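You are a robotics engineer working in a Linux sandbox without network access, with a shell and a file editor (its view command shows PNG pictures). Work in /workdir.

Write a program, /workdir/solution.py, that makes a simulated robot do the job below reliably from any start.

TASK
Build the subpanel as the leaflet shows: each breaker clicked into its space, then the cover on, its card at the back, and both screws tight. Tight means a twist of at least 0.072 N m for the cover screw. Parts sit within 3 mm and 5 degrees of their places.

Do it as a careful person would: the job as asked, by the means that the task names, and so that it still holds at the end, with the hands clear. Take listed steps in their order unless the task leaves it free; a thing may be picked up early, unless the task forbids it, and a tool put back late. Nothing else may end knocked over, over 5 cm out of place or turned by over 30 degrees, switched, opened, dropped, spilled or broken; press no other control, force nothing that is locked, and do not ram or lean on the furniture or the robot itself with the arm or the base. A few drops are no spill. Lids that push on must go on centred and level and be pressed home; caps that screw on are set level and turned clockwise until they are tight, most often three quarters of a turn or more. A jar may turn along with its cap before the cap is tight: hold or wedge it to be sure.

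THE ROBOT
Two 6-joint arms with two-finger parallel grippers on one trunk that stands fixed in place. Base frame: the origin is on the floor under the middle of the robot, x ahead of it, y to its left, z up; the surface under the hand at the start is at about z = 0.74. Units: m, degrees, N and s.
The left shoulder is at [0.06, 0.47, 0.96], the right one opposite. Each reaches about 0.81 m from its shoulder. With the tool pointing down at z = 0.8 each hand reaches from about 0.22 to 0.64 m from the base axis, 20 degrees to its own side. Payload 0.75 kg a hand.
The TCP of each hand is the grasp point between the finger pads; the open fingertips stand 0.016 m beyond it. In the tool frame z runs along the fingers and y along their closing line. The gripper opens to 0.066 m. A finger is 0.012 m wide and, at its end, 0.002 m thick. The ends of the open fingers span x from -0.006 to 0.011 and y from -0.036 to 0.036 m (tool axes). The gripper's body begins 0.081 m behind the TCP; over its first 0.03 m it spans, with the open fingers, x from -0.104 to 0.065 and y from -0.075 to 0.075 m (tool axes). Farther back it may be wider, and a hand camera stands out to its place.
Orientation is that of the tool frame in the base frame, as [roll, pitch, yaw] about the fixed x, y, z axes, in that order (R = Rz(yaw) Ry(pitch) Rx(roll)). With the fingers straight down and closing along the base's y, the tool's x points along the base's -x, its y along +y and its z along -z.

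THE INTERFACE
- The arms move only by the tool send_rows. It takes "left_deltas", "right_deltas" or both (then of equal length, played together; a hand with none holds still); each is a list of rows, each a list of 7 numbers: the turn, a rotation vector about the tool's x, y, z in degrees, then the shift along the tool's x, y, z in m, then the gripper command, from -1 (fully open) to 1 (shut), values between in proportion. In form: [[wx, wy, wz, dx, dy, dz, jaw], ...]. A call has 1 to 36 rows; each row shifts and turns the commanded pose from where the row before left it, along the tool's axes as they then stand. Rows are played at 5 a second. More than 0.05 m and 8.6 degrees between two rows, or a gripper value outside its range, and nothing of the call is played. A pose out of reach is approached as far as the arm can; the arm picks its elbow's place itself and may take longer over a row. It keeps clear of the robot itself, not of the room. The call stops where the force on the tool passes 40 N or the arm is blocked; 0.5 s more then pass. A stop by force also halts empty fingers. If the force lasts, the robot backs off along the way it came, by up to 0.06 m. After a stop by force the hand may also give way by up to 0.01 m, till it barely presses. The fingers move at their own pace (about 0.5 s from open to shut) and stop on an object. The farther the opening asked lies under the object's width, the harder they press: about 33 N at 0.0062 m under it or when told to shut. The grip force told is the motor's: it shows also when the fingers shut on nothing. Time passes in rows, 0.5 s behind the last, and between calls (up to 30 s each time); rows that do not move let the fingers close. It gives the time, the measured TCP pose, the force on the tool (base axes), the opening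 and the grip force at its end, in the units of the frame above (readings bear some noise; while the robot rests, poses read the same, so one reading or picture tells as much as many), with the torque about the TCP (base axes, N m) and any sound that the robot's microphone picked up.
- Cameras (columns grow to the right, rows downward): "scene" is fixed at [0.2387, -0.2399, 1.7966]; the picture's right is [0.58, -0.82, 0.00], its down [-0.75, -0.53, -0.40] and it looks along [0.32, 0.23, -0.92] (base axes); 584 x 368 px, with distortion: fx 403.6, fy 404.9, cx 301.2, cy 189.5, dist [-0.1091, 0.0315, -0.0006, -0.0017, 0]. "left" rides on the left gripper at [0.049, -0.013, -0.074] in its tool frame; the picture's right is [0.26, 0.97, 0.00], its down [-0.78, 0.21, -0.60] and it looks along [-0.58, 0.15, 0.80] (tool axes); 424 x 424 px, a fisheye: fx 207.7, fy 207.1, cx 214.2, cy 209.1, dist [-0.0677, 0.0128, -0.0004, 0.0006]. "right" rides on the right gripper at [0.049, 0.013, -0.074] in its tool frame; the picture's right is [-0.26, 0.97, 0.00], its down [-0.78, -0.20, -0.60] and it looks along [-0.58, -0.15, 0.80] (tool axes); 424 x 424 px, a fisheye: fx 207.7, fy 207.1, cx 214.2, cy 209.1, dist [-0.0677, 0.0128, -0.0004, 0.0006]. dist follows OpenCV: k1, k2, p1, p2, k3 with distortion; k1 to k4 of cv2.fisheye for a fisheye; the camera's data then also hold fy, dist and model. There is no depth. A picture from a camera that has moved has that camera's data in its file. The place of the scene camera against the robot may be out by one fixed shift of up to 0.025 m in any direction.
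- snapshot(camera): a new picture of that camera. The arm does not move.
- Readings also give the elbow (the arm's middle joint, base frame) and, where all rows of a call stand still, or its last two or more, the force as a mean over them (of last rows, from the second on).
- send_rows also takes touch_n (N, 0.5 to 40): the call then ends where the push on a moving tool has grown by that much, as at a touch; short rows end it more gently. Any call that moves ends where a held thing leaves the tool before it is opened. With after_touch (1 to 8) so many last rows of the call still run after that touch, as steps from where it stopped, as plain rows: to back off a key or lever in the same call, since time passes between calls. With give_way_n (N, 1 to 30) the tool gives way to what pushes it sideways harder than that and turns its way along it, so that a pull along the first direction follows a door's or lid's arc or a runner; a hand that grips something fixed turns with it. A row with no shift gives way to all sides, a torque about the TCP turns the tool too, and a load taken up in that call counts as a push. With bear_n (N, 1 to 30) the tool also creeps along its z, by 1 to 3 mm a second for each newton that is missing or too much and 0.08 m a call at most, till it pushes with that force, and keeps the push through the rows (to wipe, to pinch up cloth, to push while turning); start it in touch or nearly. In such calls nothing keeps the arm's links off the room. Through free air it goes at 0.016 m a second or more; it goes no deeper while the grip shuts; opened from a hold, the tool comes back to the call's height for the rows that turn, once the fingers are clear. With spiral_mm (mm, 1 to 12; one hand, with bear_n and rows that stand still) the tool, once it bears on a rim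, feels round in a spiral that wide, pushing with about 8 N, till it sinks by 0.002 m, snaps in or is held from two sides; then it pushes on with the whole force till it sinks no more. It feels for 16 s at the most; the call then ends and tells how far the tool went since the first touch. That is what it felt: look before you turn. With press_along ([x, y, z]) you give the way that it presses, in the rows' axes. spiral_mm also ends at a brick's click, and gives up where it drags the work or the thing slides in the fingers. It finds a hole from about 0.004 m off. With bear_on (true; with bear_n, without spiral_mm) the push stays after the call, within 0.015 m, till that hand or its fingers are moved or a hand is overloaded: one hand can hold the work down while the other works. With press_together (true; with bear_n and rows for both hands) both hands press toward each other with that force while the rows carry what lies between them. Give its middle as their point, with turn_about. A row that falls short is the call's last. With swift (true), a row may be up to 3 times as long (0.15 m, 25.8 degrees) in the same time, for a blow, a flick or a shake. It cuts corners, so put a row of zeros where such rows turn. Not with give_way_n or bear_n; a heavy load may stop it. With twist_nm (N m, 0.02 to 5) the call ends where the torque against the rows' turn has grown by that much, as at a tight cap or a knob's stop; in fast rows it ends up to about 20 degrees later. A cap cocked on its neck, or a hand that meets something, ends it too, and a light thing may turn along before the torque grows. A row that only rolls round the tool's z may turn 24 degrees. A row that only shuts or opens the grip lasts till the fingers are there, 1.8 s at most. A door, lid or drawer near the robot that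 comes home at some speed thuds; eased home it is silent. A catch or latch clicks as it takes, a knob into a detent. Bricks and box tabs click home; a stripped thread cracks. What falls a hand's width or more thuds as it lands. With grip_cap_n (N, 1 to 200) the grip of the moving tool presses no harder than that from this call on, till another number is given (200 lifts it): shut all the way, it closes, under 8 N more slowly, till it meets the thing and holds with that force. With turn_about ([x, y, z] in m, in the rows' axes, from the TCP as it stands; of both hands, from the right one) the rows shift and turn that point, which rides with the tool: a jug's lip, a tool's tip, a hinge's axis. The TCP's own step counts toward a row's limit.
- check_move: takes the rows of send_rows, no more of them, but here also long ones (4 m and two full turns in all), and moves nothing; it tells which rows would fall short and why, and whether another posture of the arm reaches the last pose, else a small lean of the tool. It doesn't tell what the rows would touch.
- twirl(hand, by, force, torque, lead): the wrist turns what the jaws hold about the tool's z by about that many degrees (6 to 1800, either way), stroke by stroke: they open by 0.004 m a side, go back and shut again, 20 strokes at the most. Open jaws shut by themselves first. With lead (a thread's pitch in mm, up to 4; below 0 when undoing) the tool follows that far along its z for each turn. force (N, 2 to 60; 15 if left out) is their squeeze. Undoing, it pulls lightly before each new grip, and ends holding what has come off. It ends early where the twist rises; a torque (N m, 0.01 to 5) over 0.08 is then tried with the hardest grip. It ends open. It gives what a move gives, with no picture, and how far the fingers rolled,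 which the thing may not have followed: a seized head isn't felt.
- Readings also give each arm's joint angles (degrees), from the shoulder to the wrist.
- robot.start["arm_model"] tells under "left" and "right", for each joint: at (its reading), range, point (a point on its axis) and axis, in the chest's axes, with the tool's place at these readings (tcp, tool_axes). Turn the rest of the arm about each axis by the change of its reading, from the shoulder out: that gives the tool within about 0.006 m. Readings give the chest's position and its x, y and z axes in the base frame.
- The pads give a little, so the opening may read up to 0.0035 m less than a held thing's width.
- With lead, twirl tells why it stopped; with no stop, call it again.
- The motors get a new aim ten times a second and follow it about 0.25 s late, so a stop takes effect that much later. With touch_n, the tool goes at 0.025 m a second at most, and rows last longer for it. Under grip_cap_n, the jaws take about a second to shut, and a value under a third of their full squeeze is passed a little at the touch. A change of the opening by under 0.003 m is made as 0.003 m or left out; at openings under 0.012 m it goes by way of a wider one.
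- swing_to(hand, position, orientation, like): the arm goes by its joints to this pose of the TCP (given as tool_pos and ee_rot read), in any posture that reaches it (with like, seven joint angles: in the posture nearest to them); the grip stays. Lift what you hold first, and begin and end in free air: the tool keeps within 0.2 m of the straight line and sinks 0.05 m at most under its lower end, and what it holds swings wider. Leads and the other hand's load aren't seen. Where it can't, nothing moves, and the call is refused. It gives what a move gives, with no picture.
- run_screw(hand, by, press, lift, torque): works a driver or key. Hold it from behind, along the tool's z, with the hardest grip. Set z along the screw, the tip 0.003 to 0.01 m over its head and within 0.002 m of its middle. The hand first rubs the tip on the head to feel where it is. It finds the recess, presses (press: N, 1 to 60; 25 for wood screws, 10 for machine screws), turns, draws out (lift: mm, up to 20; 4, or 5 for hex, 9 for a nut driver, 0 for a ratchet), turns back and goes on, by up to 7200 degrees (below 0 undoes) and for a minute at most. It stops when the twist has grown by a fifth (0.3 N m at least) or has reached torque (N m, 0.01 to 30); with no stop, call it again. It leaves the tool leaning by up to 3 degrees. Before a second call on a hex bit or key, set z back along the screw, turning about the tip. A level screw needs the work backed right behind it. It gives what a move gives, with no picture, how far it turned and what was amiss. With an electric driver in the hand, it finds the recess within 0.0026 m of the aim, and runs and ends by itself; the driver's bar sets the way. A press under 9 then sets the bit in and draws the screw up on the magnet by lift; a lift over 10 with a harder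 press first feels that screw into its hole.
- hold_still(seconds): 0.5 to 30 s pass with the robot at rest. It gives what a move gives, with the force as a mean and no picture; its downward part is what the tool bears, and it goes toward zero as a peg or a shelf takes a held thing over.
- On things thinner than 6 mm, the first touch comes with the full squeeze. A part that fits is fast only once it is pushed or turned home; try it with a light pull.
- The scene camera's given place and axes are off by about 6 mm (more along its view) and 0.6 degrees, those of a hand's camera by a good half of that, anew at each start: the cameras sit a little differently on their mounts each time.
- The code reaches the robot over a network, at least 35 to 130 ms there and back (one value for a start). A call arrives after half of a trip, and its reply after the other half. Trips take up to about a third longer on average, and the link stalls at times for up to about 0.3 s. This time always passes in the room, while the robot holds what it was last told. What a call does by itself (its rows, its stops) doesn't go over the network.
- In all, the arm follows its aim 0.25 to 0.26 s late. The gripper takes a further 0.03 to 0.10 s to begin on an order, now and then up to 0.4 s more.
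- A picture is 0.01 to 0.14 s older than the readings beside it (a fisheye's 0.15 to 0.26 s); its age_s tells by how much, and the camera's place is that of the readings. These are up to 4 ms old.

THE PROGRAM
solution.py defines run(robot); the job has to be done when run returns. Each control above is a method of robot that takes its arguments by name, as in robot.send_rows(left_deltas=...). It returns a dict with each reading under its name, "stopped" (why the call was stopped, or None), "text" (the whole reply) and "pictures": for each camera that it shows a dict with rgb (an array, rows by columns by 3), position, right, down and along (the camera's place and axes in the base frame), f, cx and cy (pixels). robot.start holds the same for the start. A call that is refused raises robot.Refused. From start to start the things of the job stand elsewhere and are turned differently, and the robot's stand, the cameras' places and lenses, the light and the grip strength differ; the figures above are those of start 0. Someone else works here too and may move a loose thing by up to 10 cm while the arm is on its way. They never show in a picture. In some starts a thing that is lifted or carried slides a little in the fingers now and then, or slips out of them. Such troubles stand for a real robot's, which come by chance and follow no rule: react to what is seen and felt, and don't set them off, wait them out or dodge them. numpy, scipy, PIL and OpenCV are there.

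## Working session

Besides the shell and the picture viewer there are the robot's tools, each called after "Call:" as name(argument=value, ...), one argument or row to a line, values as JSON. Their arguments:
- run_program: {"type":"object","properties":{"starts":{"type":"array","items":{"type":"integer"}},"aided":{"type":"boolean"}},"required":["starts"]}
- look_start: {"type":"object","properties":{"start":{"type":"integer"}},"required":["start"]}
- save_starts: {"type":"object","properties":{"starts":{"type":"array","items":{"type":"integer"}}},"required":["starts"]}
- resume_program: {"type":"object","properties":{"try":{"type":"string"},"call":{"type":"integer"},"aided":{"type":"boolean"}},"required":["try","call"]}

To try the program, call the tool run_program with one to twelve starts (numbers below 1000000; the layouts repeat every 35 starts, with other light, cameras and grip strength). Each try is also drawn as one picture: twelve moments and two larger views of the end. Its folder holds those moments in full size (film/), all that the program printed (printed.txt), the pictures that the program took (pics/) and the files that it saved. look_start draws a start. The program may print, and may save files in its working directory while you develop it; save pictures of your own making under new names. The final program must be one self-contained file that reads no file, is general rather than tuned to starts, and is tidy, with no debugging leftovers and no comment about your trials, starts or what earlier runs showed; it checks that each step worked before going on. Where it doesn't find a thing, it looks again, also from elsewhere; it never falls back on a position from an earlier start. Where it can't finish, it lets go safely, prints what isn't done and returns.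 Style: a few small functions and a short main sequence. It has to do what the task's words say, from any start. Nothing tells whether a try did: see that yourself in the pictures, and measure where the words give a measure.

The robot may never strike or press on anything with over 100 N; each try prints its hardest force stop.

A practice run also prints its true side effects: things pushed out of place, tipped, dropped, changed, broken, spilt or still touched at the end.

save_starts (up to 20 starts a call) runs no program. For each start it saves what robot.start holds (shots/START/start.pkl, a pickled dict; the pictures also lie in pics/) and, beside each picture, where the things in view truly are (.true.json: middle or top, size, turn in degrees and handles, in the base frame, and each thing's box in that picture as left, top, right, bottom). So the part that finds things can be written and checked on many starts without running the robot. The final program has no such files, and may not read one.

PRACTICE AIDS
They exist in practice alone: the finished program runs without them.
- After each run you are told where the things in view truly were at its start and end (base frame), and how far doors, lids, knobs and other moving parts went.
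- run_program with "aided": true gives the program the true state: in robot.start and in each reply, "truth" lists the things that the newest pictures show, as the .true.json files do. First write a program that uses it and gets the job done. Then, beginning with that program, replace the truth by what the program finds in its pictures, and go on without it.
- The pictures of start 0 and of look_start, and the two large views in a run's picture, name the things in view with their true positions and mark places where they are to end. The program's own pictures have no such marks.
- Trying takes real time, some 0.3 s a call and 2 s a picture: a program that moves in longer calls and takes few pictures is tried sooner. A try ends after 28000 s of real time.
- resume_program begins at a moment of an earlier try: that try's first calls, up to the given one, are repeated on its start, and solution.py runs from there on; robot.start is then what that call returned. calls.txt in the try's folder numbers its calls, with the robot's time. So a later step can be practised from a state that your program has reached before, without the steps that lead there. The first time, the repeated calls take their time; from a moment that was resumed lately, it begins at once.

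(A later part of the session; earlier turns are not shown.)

```bash
cd /workdir && wc -l src/*.py && cat dev.py m_tap.py bundle.py build.py
```

```text
   194 src/a_geom.py
   190 src/b_arm.py
   113 src/c_calib.py
   158 src/d_shapes.py
    84 src/e_fit.py
   267 src/f_find.py
    92 src/f_hunt.py
   204 src/g_plan.py
   311 src/h_act.py
   206 src/i_arrange.py
    76 src/j_breakers.py
   134 src/k_cover.py
   141 src/l_screws.py
   236 src/m_driver.py
    18 src/n_main.py
     7 src/z_dev.py
  2431 total
"""dev harness: logging, checkpoints, resume"""
import S,pickle,os,time,traceback,copy
from S import *
np.set_printoptions(precision=4,suppress=True,linewidth=200)
MM=np.array([1000,1000,1000,1,1,1])
class Counting:
    def __init__(s,r): s._r=r;s.n=0;s.start=r.start;s.Refused=r.Refused;s.t=0;s.truth=[];s.seen={}
    def __getattr__(s,k):
        f=getattr(s._r,k)
        def g(**a):
            s.n+=1
            if s.n>CAP: raise RuntimeError("call cap")
            r=f(**a);s.t=r.get('t',s.t)
            pickle.dump((s.n,k,a,{x:y for x,y in r.items() if x not in('pictures','truth')},[(x.hand,x.command) for x in ARMS]),TR);TR.flush()
            if k=='snapshot': s.truth=r.get('truth',[]);s.seen.update({(t['name'],tuple(t['centre'])):t for t in s.truth})
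            elif r.get('stopped') or 'heard' in r['text'] or 'out of reach' in r['text']:
                log('   !!',k,r.get('stopped') or '',*[l[:150] for l in r['text'].split('\n') if 'heard' in l or 'out of reach' in l])
            return r
        return g
CAP=2300;ARMS=[];TR=None;R=None;LOG=None;VS=None;NV=0
def log(*a): print(f'[{R.n} {R.t:.0f}s]',*a,file=LOG,flush=True)
def g1(A,B): return (gap(A,B)*MM).round(1)
def note(shop,view,thing,tag,value='',before=None,pose=None):
    global NV
    pose=thing.pose if pose is None and thing is not None else pose;ex=[]
    if view is not None:
        v=copy.copy(view);v.__dict__.pop('tones',0);v.__dict__.pop('clear',0)
        v.tag=f'{NV} {tag} {thing.name if thing else ""}';v.things=([thing.at(thing.pose)] if thing else [])+[o.at(o.pose) for o in shop.things if o is not thing];v.truth=R.truth
        v.things=[(t.name,t.pose,None if t.solid in S.SOLIDS.values() or t.name in('screw','holder','stand') else t.solid.parts) for t in v.things]
        pickle.dump(v,VS);VS.flush();ex.append(f'v{NV}');NV+=1
        if thing is not None and R.truth:
            t=min(R.truth,key=lambda t:norm(t['centre']-thing.middle));ex.append(f"truth {t['name']} {((t['centre']-thing.middle)*1e3).round(1)} tilt {t['tilt']}")
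    log(tag,thing.name if thing else '',np.round(value,4) if not isinstance(value,str) else value,'' if before is None else g1(before,pose),*ex)
NS=0
def keep(views,shop):
    global NS
    W=[copy.copy(v) for v in views]
    for v in W: v.__dict__.pop('tones',0);v.__dict__.pop('clear',0)
    pickle.dump((W,{a.hand:a.mount for a in shop.arms},{a.hand:a.error for a in shop.arms},list(R.seen.values()),shop.things,shop.kit),open(f'survey{NS}.pkl','wb'));NS+=1;R.seen={}
    ARMS[:]=shop.arms
def checkpoint(shop,tag):
    for a in shop.arms: a.robot=None
    pickle.dump((R.n,shop),open(f'cp_{tag}.pkl','wb'));log('CHECKPOINT',tag)
    for a in shop.arms: a.robot=R
def restore(path):
    n,shop=pickle.load(open(f'/workdir/runs/{path}.pkl','rb'))
    for a in shop.arms: a.robot=R
    for t in shop.things+shop.kit:
        for s in list(S.SOLIDS.values())+[S.SCREW,S.HOLDER,S.STAND]:
            if len(s.parts)==len(t.solid.parts) and [p for p,_ in s.parts]==[p for p,_ in t.solid.parts]: t.solid=s
    ARMS[:]=shop.arms
    if 'screws' not in shop.__dict__: shop.screws={s:'entered' if s in shop.entered else 'loose' for s in (-1,1)}
    for a in shop.arms: a.read(a.reply);a.__dict__.setdefault('carried',());a.__dict__.setdefault('swivelled',False)
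    return shop
def begin(robot):
    global R,LOG,VS,TR
    TR=open('trace.pk','wb')
    R=Counting(robot);LOG=open('log.txt','w');VS=open('views.pk','wb');S.note=note;S.checkpoint=checkpoint;S.log=log;S.keep=keep
    return R
def guarded(f):
    def run(robot):
        try: f(begin(robot))
        except Exception as e: log(traceback.format_exc());print('EXC',repr(e)[:200])
        print('calls',R.n,'t',round(R.t),'cpu',round(time.process_time()))
    return run
import S,dev,os
from dev import *
def trial(shop,side):
    arm, box, (screw, planned) = shop.right, shop.one("box"), fetch_screw(shop)
    grip = take(shop, arm, screw, planned)
    check_hold(arm, screw, planned)
    place, point = lifted(over_hole(shop, grip, side) @ grip.frame, -0.0022), inv(grip.frame)
    travel(shop, arm, lifted(box.pose @ place, 0.027), [(screw, grip)])
    sight_in(shop, arm, screw, grip)
    advance(arm, lifted(box.pose @ place, 0.014), 0.004)
    onward = unit((box.pose @ place)[:3, 2] * [1, 1, 0])
    for k,(along, across) in enumerate(TAPS):
        sight_in(shop, arm, screw, grip)
        M = shift(*along * onward + across * np.cross(Z, onward)) @ box.pose @ place
        n=dev.R.n;ok=feel_in(arm, M, point)
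        if ok: arm.line(lifted(M, -0.0075), 0.001, free=False)
        v=arm.look();t=[t for t in dev.R.truth if t['name']=='cover screw' and t['centre'][2]>.8]
        log('TRIAL',side,k,ok,'calls',dev.R.n-n,'z',round(1000*gap(M,arm.tool)[2],1),'true',[(x['tilt'],round(x['centre'][2]*1000)) for x in t],arm.opening)
        note(shop,v,screw.at(arm.tool@point),'trial')
        if ok: 
            arm.line(lifted(M,.02),.002,free=False);break
        arm.dip(0.016 + gap(arm.tool, M)[2], point=point)
    put_back(shop,arm,*arm.holding)
feel=S.feel_in
def feel2(arm,M,point):
    ok=feel(arm,M,point);arm.look()
    log('REAL',ok,[(x['tilt'],round(x['centre'][2]*1000)) for x in dev.R.truth if x['name']=='cover screw' and x['centre'][2]>.8]);return ok
@guarded
def run(robot):
    dev.CAP=1150;S.TRIES=4
    shop=Workshop(robot,KIT)
    if persist(shop,put_cover_on) and persist(shop,push_box):
        checkpoint(shop,'pushed')
        if dev.R.n<400: persist(shop,trial,-1)
        S.feel_in=feel2
        print('done',persist(shop,screw_cover))
        for arm in shop.arms: park(shop,arm)
"""bundle.py MAIN.py : self-contained solution.py with the dev harness"""
import sys,os
os.system('python3 /workdir/build.py')
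out='import sys,types\n'
for n in ('S','dev'):
    out+=f"_m=sys.modules['{n}']=types.ModuleType('{n}');exec(compile({open(f'/workdir/{n}.py').read()!r},'/workdir/{n}.py','exec'),_m.__dict__)\n"
open('/workdir/solution.py','w').write(out+open(sys.argv[1]).read())
import glob,sys
src=''.join(open(f).read() for f in sorted(glob.glob('/workdir/src/*.py')))
open('/workdir/S.py','w').write(src)
```

```bash
cd /workdir && cat src/a_geom.py src/b_arm.py
```

```text
import collections
import contextlib
import copy
import functools
import itertools

import cv2
import numpy as np
from scipy.spatial import ConvexHull
from scipy.spatial.transform import Rotation

inv, norm = np.linalg.inv, np.linalg.norm
X, Y, Z = np.eye(3)
BENCH = 0.74
HANDS = ("left", "right")


# ---------------------------------------------------------------- frames

def rot(axis, degrees):
    x, y, z = axis
    c, s = np.cos(np.radians(degrees)), np.sin(np.radians(degrees))
    cross = np.array([[0, -z, y], [z, 0, -x], [-y, x, 0]])
    return np.eye(3) + s * cross + (1 - c) * cross @ cross


def turn(vector):
    """The rotation for a rotation vector in degrees."""
    angle = norm(vector)
    return rot(np.asarray(vector) / angle, angle) if angle > 1e-9 else np.eye(3)


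def rotvec(R):
    return Rotation.from_matrix(R[:3, :3]).as_rotvec(degrees=True)


def frame(R=np.eye(3), p=(0, 0, 0)):
    M = np.eye(4)
    M[:3, :3], M[:3, 3] = R, p
    return M


def shift(x, y, z):
    return frame(p=(x, y, z))


def apply(M, points):
    return np.asarray(points) @ M[:3, :3].T + M[:3, 3]


def unit(v):
    return v / norm(v, axis=-1, keepdims=True)


def wrap(degrees):
    return (degrees + 180) % 360 - 180


def heading(v):
    return np.degrees(np.arctan2(v[1], v[0]))


def gap(A, B):
    """Shift (m) and turn (degrees) that take frame A to frame B, in base axes."""
    return np.r_[B[:3, 3] - A[:3, 3], rotvec(B[:3, :3] @ A[:3, :3].T)]


def lifted(M, height):
    return shift(0, 0, height) @ M


def levelled(M, height):
    return frame(rot(Z, heading(M[:3, 0])), [*M[:2, 3], height])


def nudged(M, step):
    return frame(turn(step[3:]) @ M[:3, :3], M[:3, 3] + step[:3])


# ---------------------------------------------------------------- arm kinematics

SHOULDER = {"left": np.array([0.06, 0.47, 0.96]), "right": np.array([0.06, -0.47, 0.96])}
UPPER, FORE, WRIST = np.array([0.0595, 0, 0.3]), 0.3, 0.1997
DOWN = np.diag([-1.0, 1.0, -1.0])


def links(hand, q):
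    """Elbow, wrist and tool frame for six joint angles."""
    R = rot(Z, q[0]) @ rot(Y, q[1])
    elbow = SHOULDER[hand] + R @ UPPER
    R = R @ rot(Y, q[2])
    wrist = elbow + FORE * R[:, 2]
    R = R @ rot(Z, q[3]) @ rot(Y, q[4]) @ rot(Z, q[5])
    return elbow, wrist, frame(R, wrist + WRIST * R[:, 2])


def forward(hand, q):
    return links(hand, q)[2]


def stretch(hand, M):
    return norm(M[:3, 3] - WRIST * M[:3, 2] - SHOULDER[hand])


def inverse(hand, M):
    """Joint angles for a tool frame, elbow up and wrist bent downward."""
    w = M[:3, 3] - WRIST * M[:3, 2] - SHOULDER[hand]
    upper, offset = norm(UPPER), np.arctan2(UPPER[0], UPPER[2])
    bend = np.arccos(np.clip((w @ w - upper ** 2 - FORE ** 2) / (2 * upper * FORE), -1, 1))
    lift = np.arctan2(norm(w[:2]), w[2]) - np.arctan2(FORE * np.sin(bend), upper + FORE * np.cos(bend))
    q = np.array([heading(w), np.degrees(lift - offset), np.degrees(bend + offset)])
    R = (rot(Z, q[0]) @ rot(Y, q[1] + q[2])).T @ M[:3, :3]
    return np.r_[q, heading(R[:, 2]), np.degrees(np.arccos(np.clip(R[2, 2], -1, 1))),
                 heading([-R[2, 0], R[2, 1]])]


def pointing(hand, p, lean=0, side=0, roll=0):
    """A tool frame at p that points down, leaning away from the shoulder and sideways."""
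    away = heading(np.asarray(p) - SHOULDER[hand])
    return frame(rot(Z, away) @ rot(Y, -lean) @ rot(X, side) @ DOWN @ rot(Z, roll), p)


# ---------------------------------------------------------------- pictures

class View:
    """A hand camera's picture with the camera's frame (x right, y down, z along the view)."""

    def __init__(self, picture, hand, q, opening):
        self.rgb, self.hand, self.q, self.opening = picture["rgb"], hand, q, opening
        self.focal = np.array([picture["f"], picture["fy"]])
        self.centre = np.array([picture["cx"], picture["cy"]])
        self.dist = picture["dist"]
        self.camera = self.tool = None

    def tones(self):
        """The picture's tones, balanced so that its wood looks as usual."""
        wood = self.rgb[wooden(self.rgb)]
        usual = wood[wood.sum(1) >= np.median(wood.sum(1))] if len(wood) > 2000 else [PAINTS["wood"]]
        return tone(self.rgb * (PAINTS["wood"] / np.median(usual, axis=0)))

    def clear(self):
        """Where the picture shows the room and not the hand."""
        rays = self.rays(np.stack(np.meshgrid(*[np.arange(1.5, n, 4) for n in self.rgb.shape[1::-1]]), -1))
        clear = trace(self, rays.reshape(-1, 3), [])[1].reshape(rays.shape[:2]) != HIDDEN
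        return cv2.resize(cv2.erode(clear.astype(np.uint8), np.ones((3, 3))), self.rgb.shape[1::-1])

    def metal(self):
        """How much less warm than the wood around it each pixel is, from 0 to 1."""
        rgb = cv2.GaussianBlur(self.rgb, (0, 0), 0.6).astype(np.float32)
        warmth = (rgb[..., 0] - rgb[..., 2]) / (rgb.sum(-1) + 10)
        usual = cv2.medianBlur(np.uint8(np.clip(warmth * 500, 10, 255)), 41) / 500
        return np.float32(np.clip((0.85 - warmth / usual) / 0.5, 0, 1))

    def bent(self, angle):
        k, a2 = self.dist, angle * angle
        return 1 + a2 * (k[0] + a2 * (k[1] + a2 * (k[2] + a2 * k[3])))

    def pixels(self, points):
        c = (points - self.camera[:3, 3]) @ self.camera[:3, :3]
        r = np.hypot(c[..., 0], c[..., 1]) + 1e-12
        angle = np.arctan2(r, c[..., 2])
        scale = angle * self.bent(np.minimum(angle, 1.5)) / r
        return c[..., :2] * scale[..., None] * self.focal + self.centre

    def rays(self, pixels):
        xy = (pixels - self.centre) / self.focal
        r = angle = norm(xy, axis=-1, keepdims=True) + 1e-12
        for _ in range(8):
            angle = r / self.bent(angle)
        return np.concatenate([xy / r * np.sin(angle), np.cos(angle)], -1) @ self.camera[:3, :3].T

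    def on_plane(self, pixels, height):
        d = self.rays(pixels)
        return self.camera[:3, 3] + d * (height - self.camera[2, 3]) / np.minimum(d[..., 2:], -1e-3)


def camera_frame(picture):
    axes = np.array([picture["right"], picture["down"], picture["along"]]).T
    return frame(Rotation.from_matrix(axes).as_matrix(), picture["position"])


def sample(image, pixels, method=cv2.INTER_LINEAR):
    uv = np.asarray(pixels, np.float32)
    values = cv2.remap(image, uv.reshape(-1, uv.shape[-2] if uv.ndim > 2 else 1, 2), None, method)
    return values.reshape(uv.shape[:-1] + image.shape[2:])


def grid(x0, x1, y0, y1, cell, height=BENCH):
    x, y = np.meshgrid(np.arange(x0, x1, cell), np.arange(y0, y1, cell), indexing="ij")
    return np.stack([x, y, np.full_like(x, height)], -1)



# ---------------------------------------------------------------- arm control

OPEN = 0.066
POSE_WEIGHT = np.array([1000, 1000, 700, 0.5, 0.5, 0.6])
SWING, LIFT, ROLL = np.eye(6)[[0, 1, 5]]
JOINT_SETS = np.array(list(itertools.product((0.0, 1.0), repeat=6)))[1:]
COMPLIANCE = np.array([0.3, 0.16, 0.14, 1.0, 1.0, 1.0])
JOINT_JUMP = np.array([0.06, 0.12, 0.14, 0.17, 0.25, 0.2])


def read_pose(reply, hand):
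    angles = Rotation.from_euler("xyz", reply[hand + "_ee_rot"], degrees=True)
    return frame(angles.as_matrix(), reply[hand + "_tool_pos"])


def read_joints(reply, hand):
    return inverse(hand, read_pose(reply, hand))


def lag(hand, q, side, load):
    """How far a joint's command has to lead it, against gravity and friction, when it turns to that side."""
    elbow, wrist, tool = links(hand, q)
    out = rot(Z, q[0])[:, 0]
    masses = np.array([0.3 * SHOULDER[hand] + 0.7 * elbow, 0.45 * elbow + 0.55 * wrist,
                       wrist + 0.075 * tool[:3, 2]]) @ out
    shoulder = np.array([7.5, 7.5, 7.5 + 2 * load]) @ (masses - SHOULDER[hand] @ out)
    forearm = 7.5 * np.sum(masses[1:] - elbow @ out)
    sag = np.array([0, -0.18 * shoulder, -0.12 * forearm, 0, 0, 0])
    return sag + side * np.array([0.2, 0.54 + 0.085 * abs(shoulder), 0.48, 0.26, 0.28, 0.24])


def between(A, B, step=0.01, degrees=3):
    """Frames on the straight way from A to B."""
    way = gap(A, B)
    count = int(max(norm(way[:3]) / step, norm(way[3:]) / degrees)) + 1
    return [nudged(A, way * k / count) for k in range(1, count + 1)]


class Arm:
    """One arm: `tool` is its true tool frame, `q` its joints as read and `command` what its motors were told."""

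    def __init__(self, robot, hand):
        self.robot, self.hand, self.jaw, self.load, self.snaps, self.holding = robot, hand, -1.0, 0.0, 0, None
        self.mount = inv(read_pose(robot.start, hand)) @ camera_frame(robot.start["pictures"][hand])
        self.error, self.bias, self.side = np.zeros(12), np.zeros(6), np.ones(6)
        self.read(robot.start)
        self.command, self.unsure, self.parked, self.blocked = self.q, True, False, []
        self.carried, self.swivelled = (), False

    def read(self, reply):
        self.reply = reply
        self.snaps += "snap" in reply["text"]
        self.q = read_joints(reply, self.hand)
        self.opening = reply[self.hand + "_width"]
        self.force = np.array(reply.get(self.hand + "_mean force", reply[self.hand + "_contact_force"]))
        self.twist = -read_pose(reply, self.hand)[:3, 2] @ reply[self.hand + "_torque"]

    @property
    def tool(self):
        return forward(self.hand, self.q + self.error[:6])

    def joints_for(self, M):
        return inverse(self.hand, M) - self.error[:6]

    def sync(self):
        """Sets the command outright, after a call that has changed it by an unknown amount."""
        self.command, self.unsure = self.q + lag(self.hand, self.q, self.side, self.load) + self.bias, False
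        M = forward(self.hand, self.command)
        angles = Rotation.from_matrix(M[:3, :3]).as_euler("xyz", degrees=True)
        mirror = [-1, 1, 1, 1, -1, 1, -1] if self.hand == "left" else 1
        with contextlib.suppress(self.robot.Refused):
            self.read(self.robot.swing_to(hand=self.hand, position=M[:3, 3].tolist(), orientation=angles.tolist(),
                                          like=(np.insert(self.command, 2, 0) * mirror).tolist()))

    def send(self, commands, **options):
        """Plays joint commands as rows; False if the call was stopped."""
        rows, last = [], forward(self.hand, self.command)
        for q in commands:
            for M in between(last, forward(self.hand, q), 0.048, 8.4):
                step, last = inv(last) @ M, M
                rows.append((np.r_[rotvec(step), step[:3, 3], self.jaw].tolist(), M))
        for first in range(0, len(rows), 36):
            steps, frames = zip(*rows[first:first + 36])
            try:
                self.read(self.robot.send_rows(**{self.hand + "_deltas": list(steps)}, **options))
            except self.robot.Refused as refusal:
                log("REFUSED", refusal)
                return False
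            self.command = inverse(self.hand, frames[-1])
            if self.reply["stopped"] or "out of reach" in self.reply["text"]:
                self.command = self.q + lag(self.hand, self.q, self.side, self.load) + self.bias
                self.unsure = True
                return False
        return True

    def follow(self, path, extra=0.0, free=True, **options):
        """Takes the joints along a path. In free air it also learns what is left of their lag."""
        commands, at, run = [self.command], self.q.copy(), np.zeros(6)
        for q in path:
            moving = abs(q - at) > 0.04
            side = np.where(moving, np.sign(q - at), self.side)
            run = run * (side == self.side) + moving * abs(q - at)
            at, self.side = np.where(moving, q, at), side
            commands.append(np.where(moving, q + lag(self.hand, q, side, self.load) + self.bias + extra, commands[-1]))
        done = self.send(commands[1:] + commands[-1:] * 2, **options)
        if done and free:
            self.bias += np.where(run > 0.5, 0.45, 0) * np.clip(at - self.q, -1, 1)
        return done

    def line(self, M, step=0.01, **options):
        """Goes straight to a tool frame. A long roll comes first, since its shorter way may lead past the wrist's end."""
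        spin = self.joints_for(M)[5] - self.q[5]
        if abs(spin) > 120:
            self.follow([self.q + ROLL * angle for angle in np.linspace(0, spin, 9)[1:]])
        return self.follow([self.joints_for(F) for F in between(self.tool, M, step, 300 * step)], **options)

    def jacobian(self, point=np.eye(4)):
        """The shift (m) and turn of a point on the tool for a degree of each joint."""
        moved = [forward(self.hand, self.q + self.error[:6] + step) for step in np.eye(6) * 0.01]
        return np.array([gap(self.tool @ point, M @ point) for M in moved]).T * 100

    def dip(self, way, slack=0.0, point=np.eye(4)):
        """Raises or lowers a point on the tool with the shoulder alone; gives by how much that joint fell short."""
        goal = self.q + LIFT * way / self.jacobian(point)[2, 1]
        self.follow(np.linspace(self.q, goal, 3)[1:], slack, free=False)
        return slack + LIFT * (goal - self.q)

    def above(self, M, height, point=np.eye(4)):
        """The tool frame at some height from which the shoulder alone leads down to M."""
        return forward(self.hand, inverse(self.hand, M) + LIFT * height / self.jacobian(point)[2, 1])

    def aim(self, M, heights, point, weight):
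        """Comes down by these heights on a way that the shoulder alone will take on to M; gives that joint's slack."""
        for _ in range(3):
            self.line(self.above(M, heights[0], point), 0.006)
            slack, way = 0.0, self.jacobian(point)[:, 1]
            for height in heights[1:]:
                slack = self.dip(height + gap(self.tool @ point, M @ point)[2], slack, point)
            aside = np.diag(weight) @ (np.eye(6) - np.outer(way / way[2], np.eye(6)[2]))
            self.settle(M, 0.6, 8, point, aside, JOINT_SETS[JOINT_SETS[:, 1] == 0])
            log("aimed", (aside @ gap(M @ point, self.tool @ point)).round(1), round(1000 * gap(M @ point, self.tool @ point)[2], 1), slack[1].round(2))
            if norm(aside[:2] @ gap(M @ point, self.tool @ point)) < 1.1:
                break
        return slack

    def press(self, path, force):
        """Aims at tool frames one after the other while it leans on with a force."""
        torque, commands, last = np.degrees(force @ self.jacobian()[:3]), [], self.q
        for M in path:
            q = self.joints_for(M)
            side = np.where(abs(q - last) > 0.1, np.sign(q - last), np.clip(torque, -1, 1))
            commands.append(q + lag(self.hand, q, side, self.load) + self.bias + COMPLIANCE * torque)
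            last = q
        return self.send(commands + commands[-1:] * 2)

    def settle(self, M, within=0.8, tries=8, point=np.eye(4), weight=np.diag(POSE_WEIGHT), sets=JOINT_SETS):
        """Brings the tool to within so many mm of a frame, turning as few of the sticky joints as will do."""
        extra = np.zeros(6)
        for _ in range(tries):
            miss = weight @ gap(self.tool @ point, M @ point)
            if norm(miss[:2]) < within and abs(miss[2]) < 1.5 * within and norm(miss[3:]) < max(0.8, within / 2):
                break
            J = weight @ self.jacobian(point)
            steps = np.linalg.pinv(J * sets[:, None, :]) @ miss
            cost = ((steps @ J.T - miss) ** 2).sum(1) + sets @ (JOINT_JUMP * norm(J, axis=0)) ** 2
            goal = self.q + steps[cost.argmin()]
            self.follow([goal], extra, free=False)
            extra += 0.6 * (goal - self.q) * sets[cost.argmin()]
        return norm(gap(self.tool, M)[:3]) * 1000

    def grip(self, opening, **options):
        self.jaw = 1 - 2 * opening / OPEN
        self.send([self.command] * 2, **options)
        return self.opening

    def picture(self):
        return self.robot.snapshot(camera=self.hand)["pictures"][self.hand]

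    def view(self, picture):
        view = View(picture, self.hand, inverse(self.hand, camera_frame(picture) @ inv(self.mount)), self.opening)
        posed(view, self.mount, self.error)
        return view

    def rest(self):
        self.send([self.command] * 3)

    def look(self):
        return self.view(self.picture())
```

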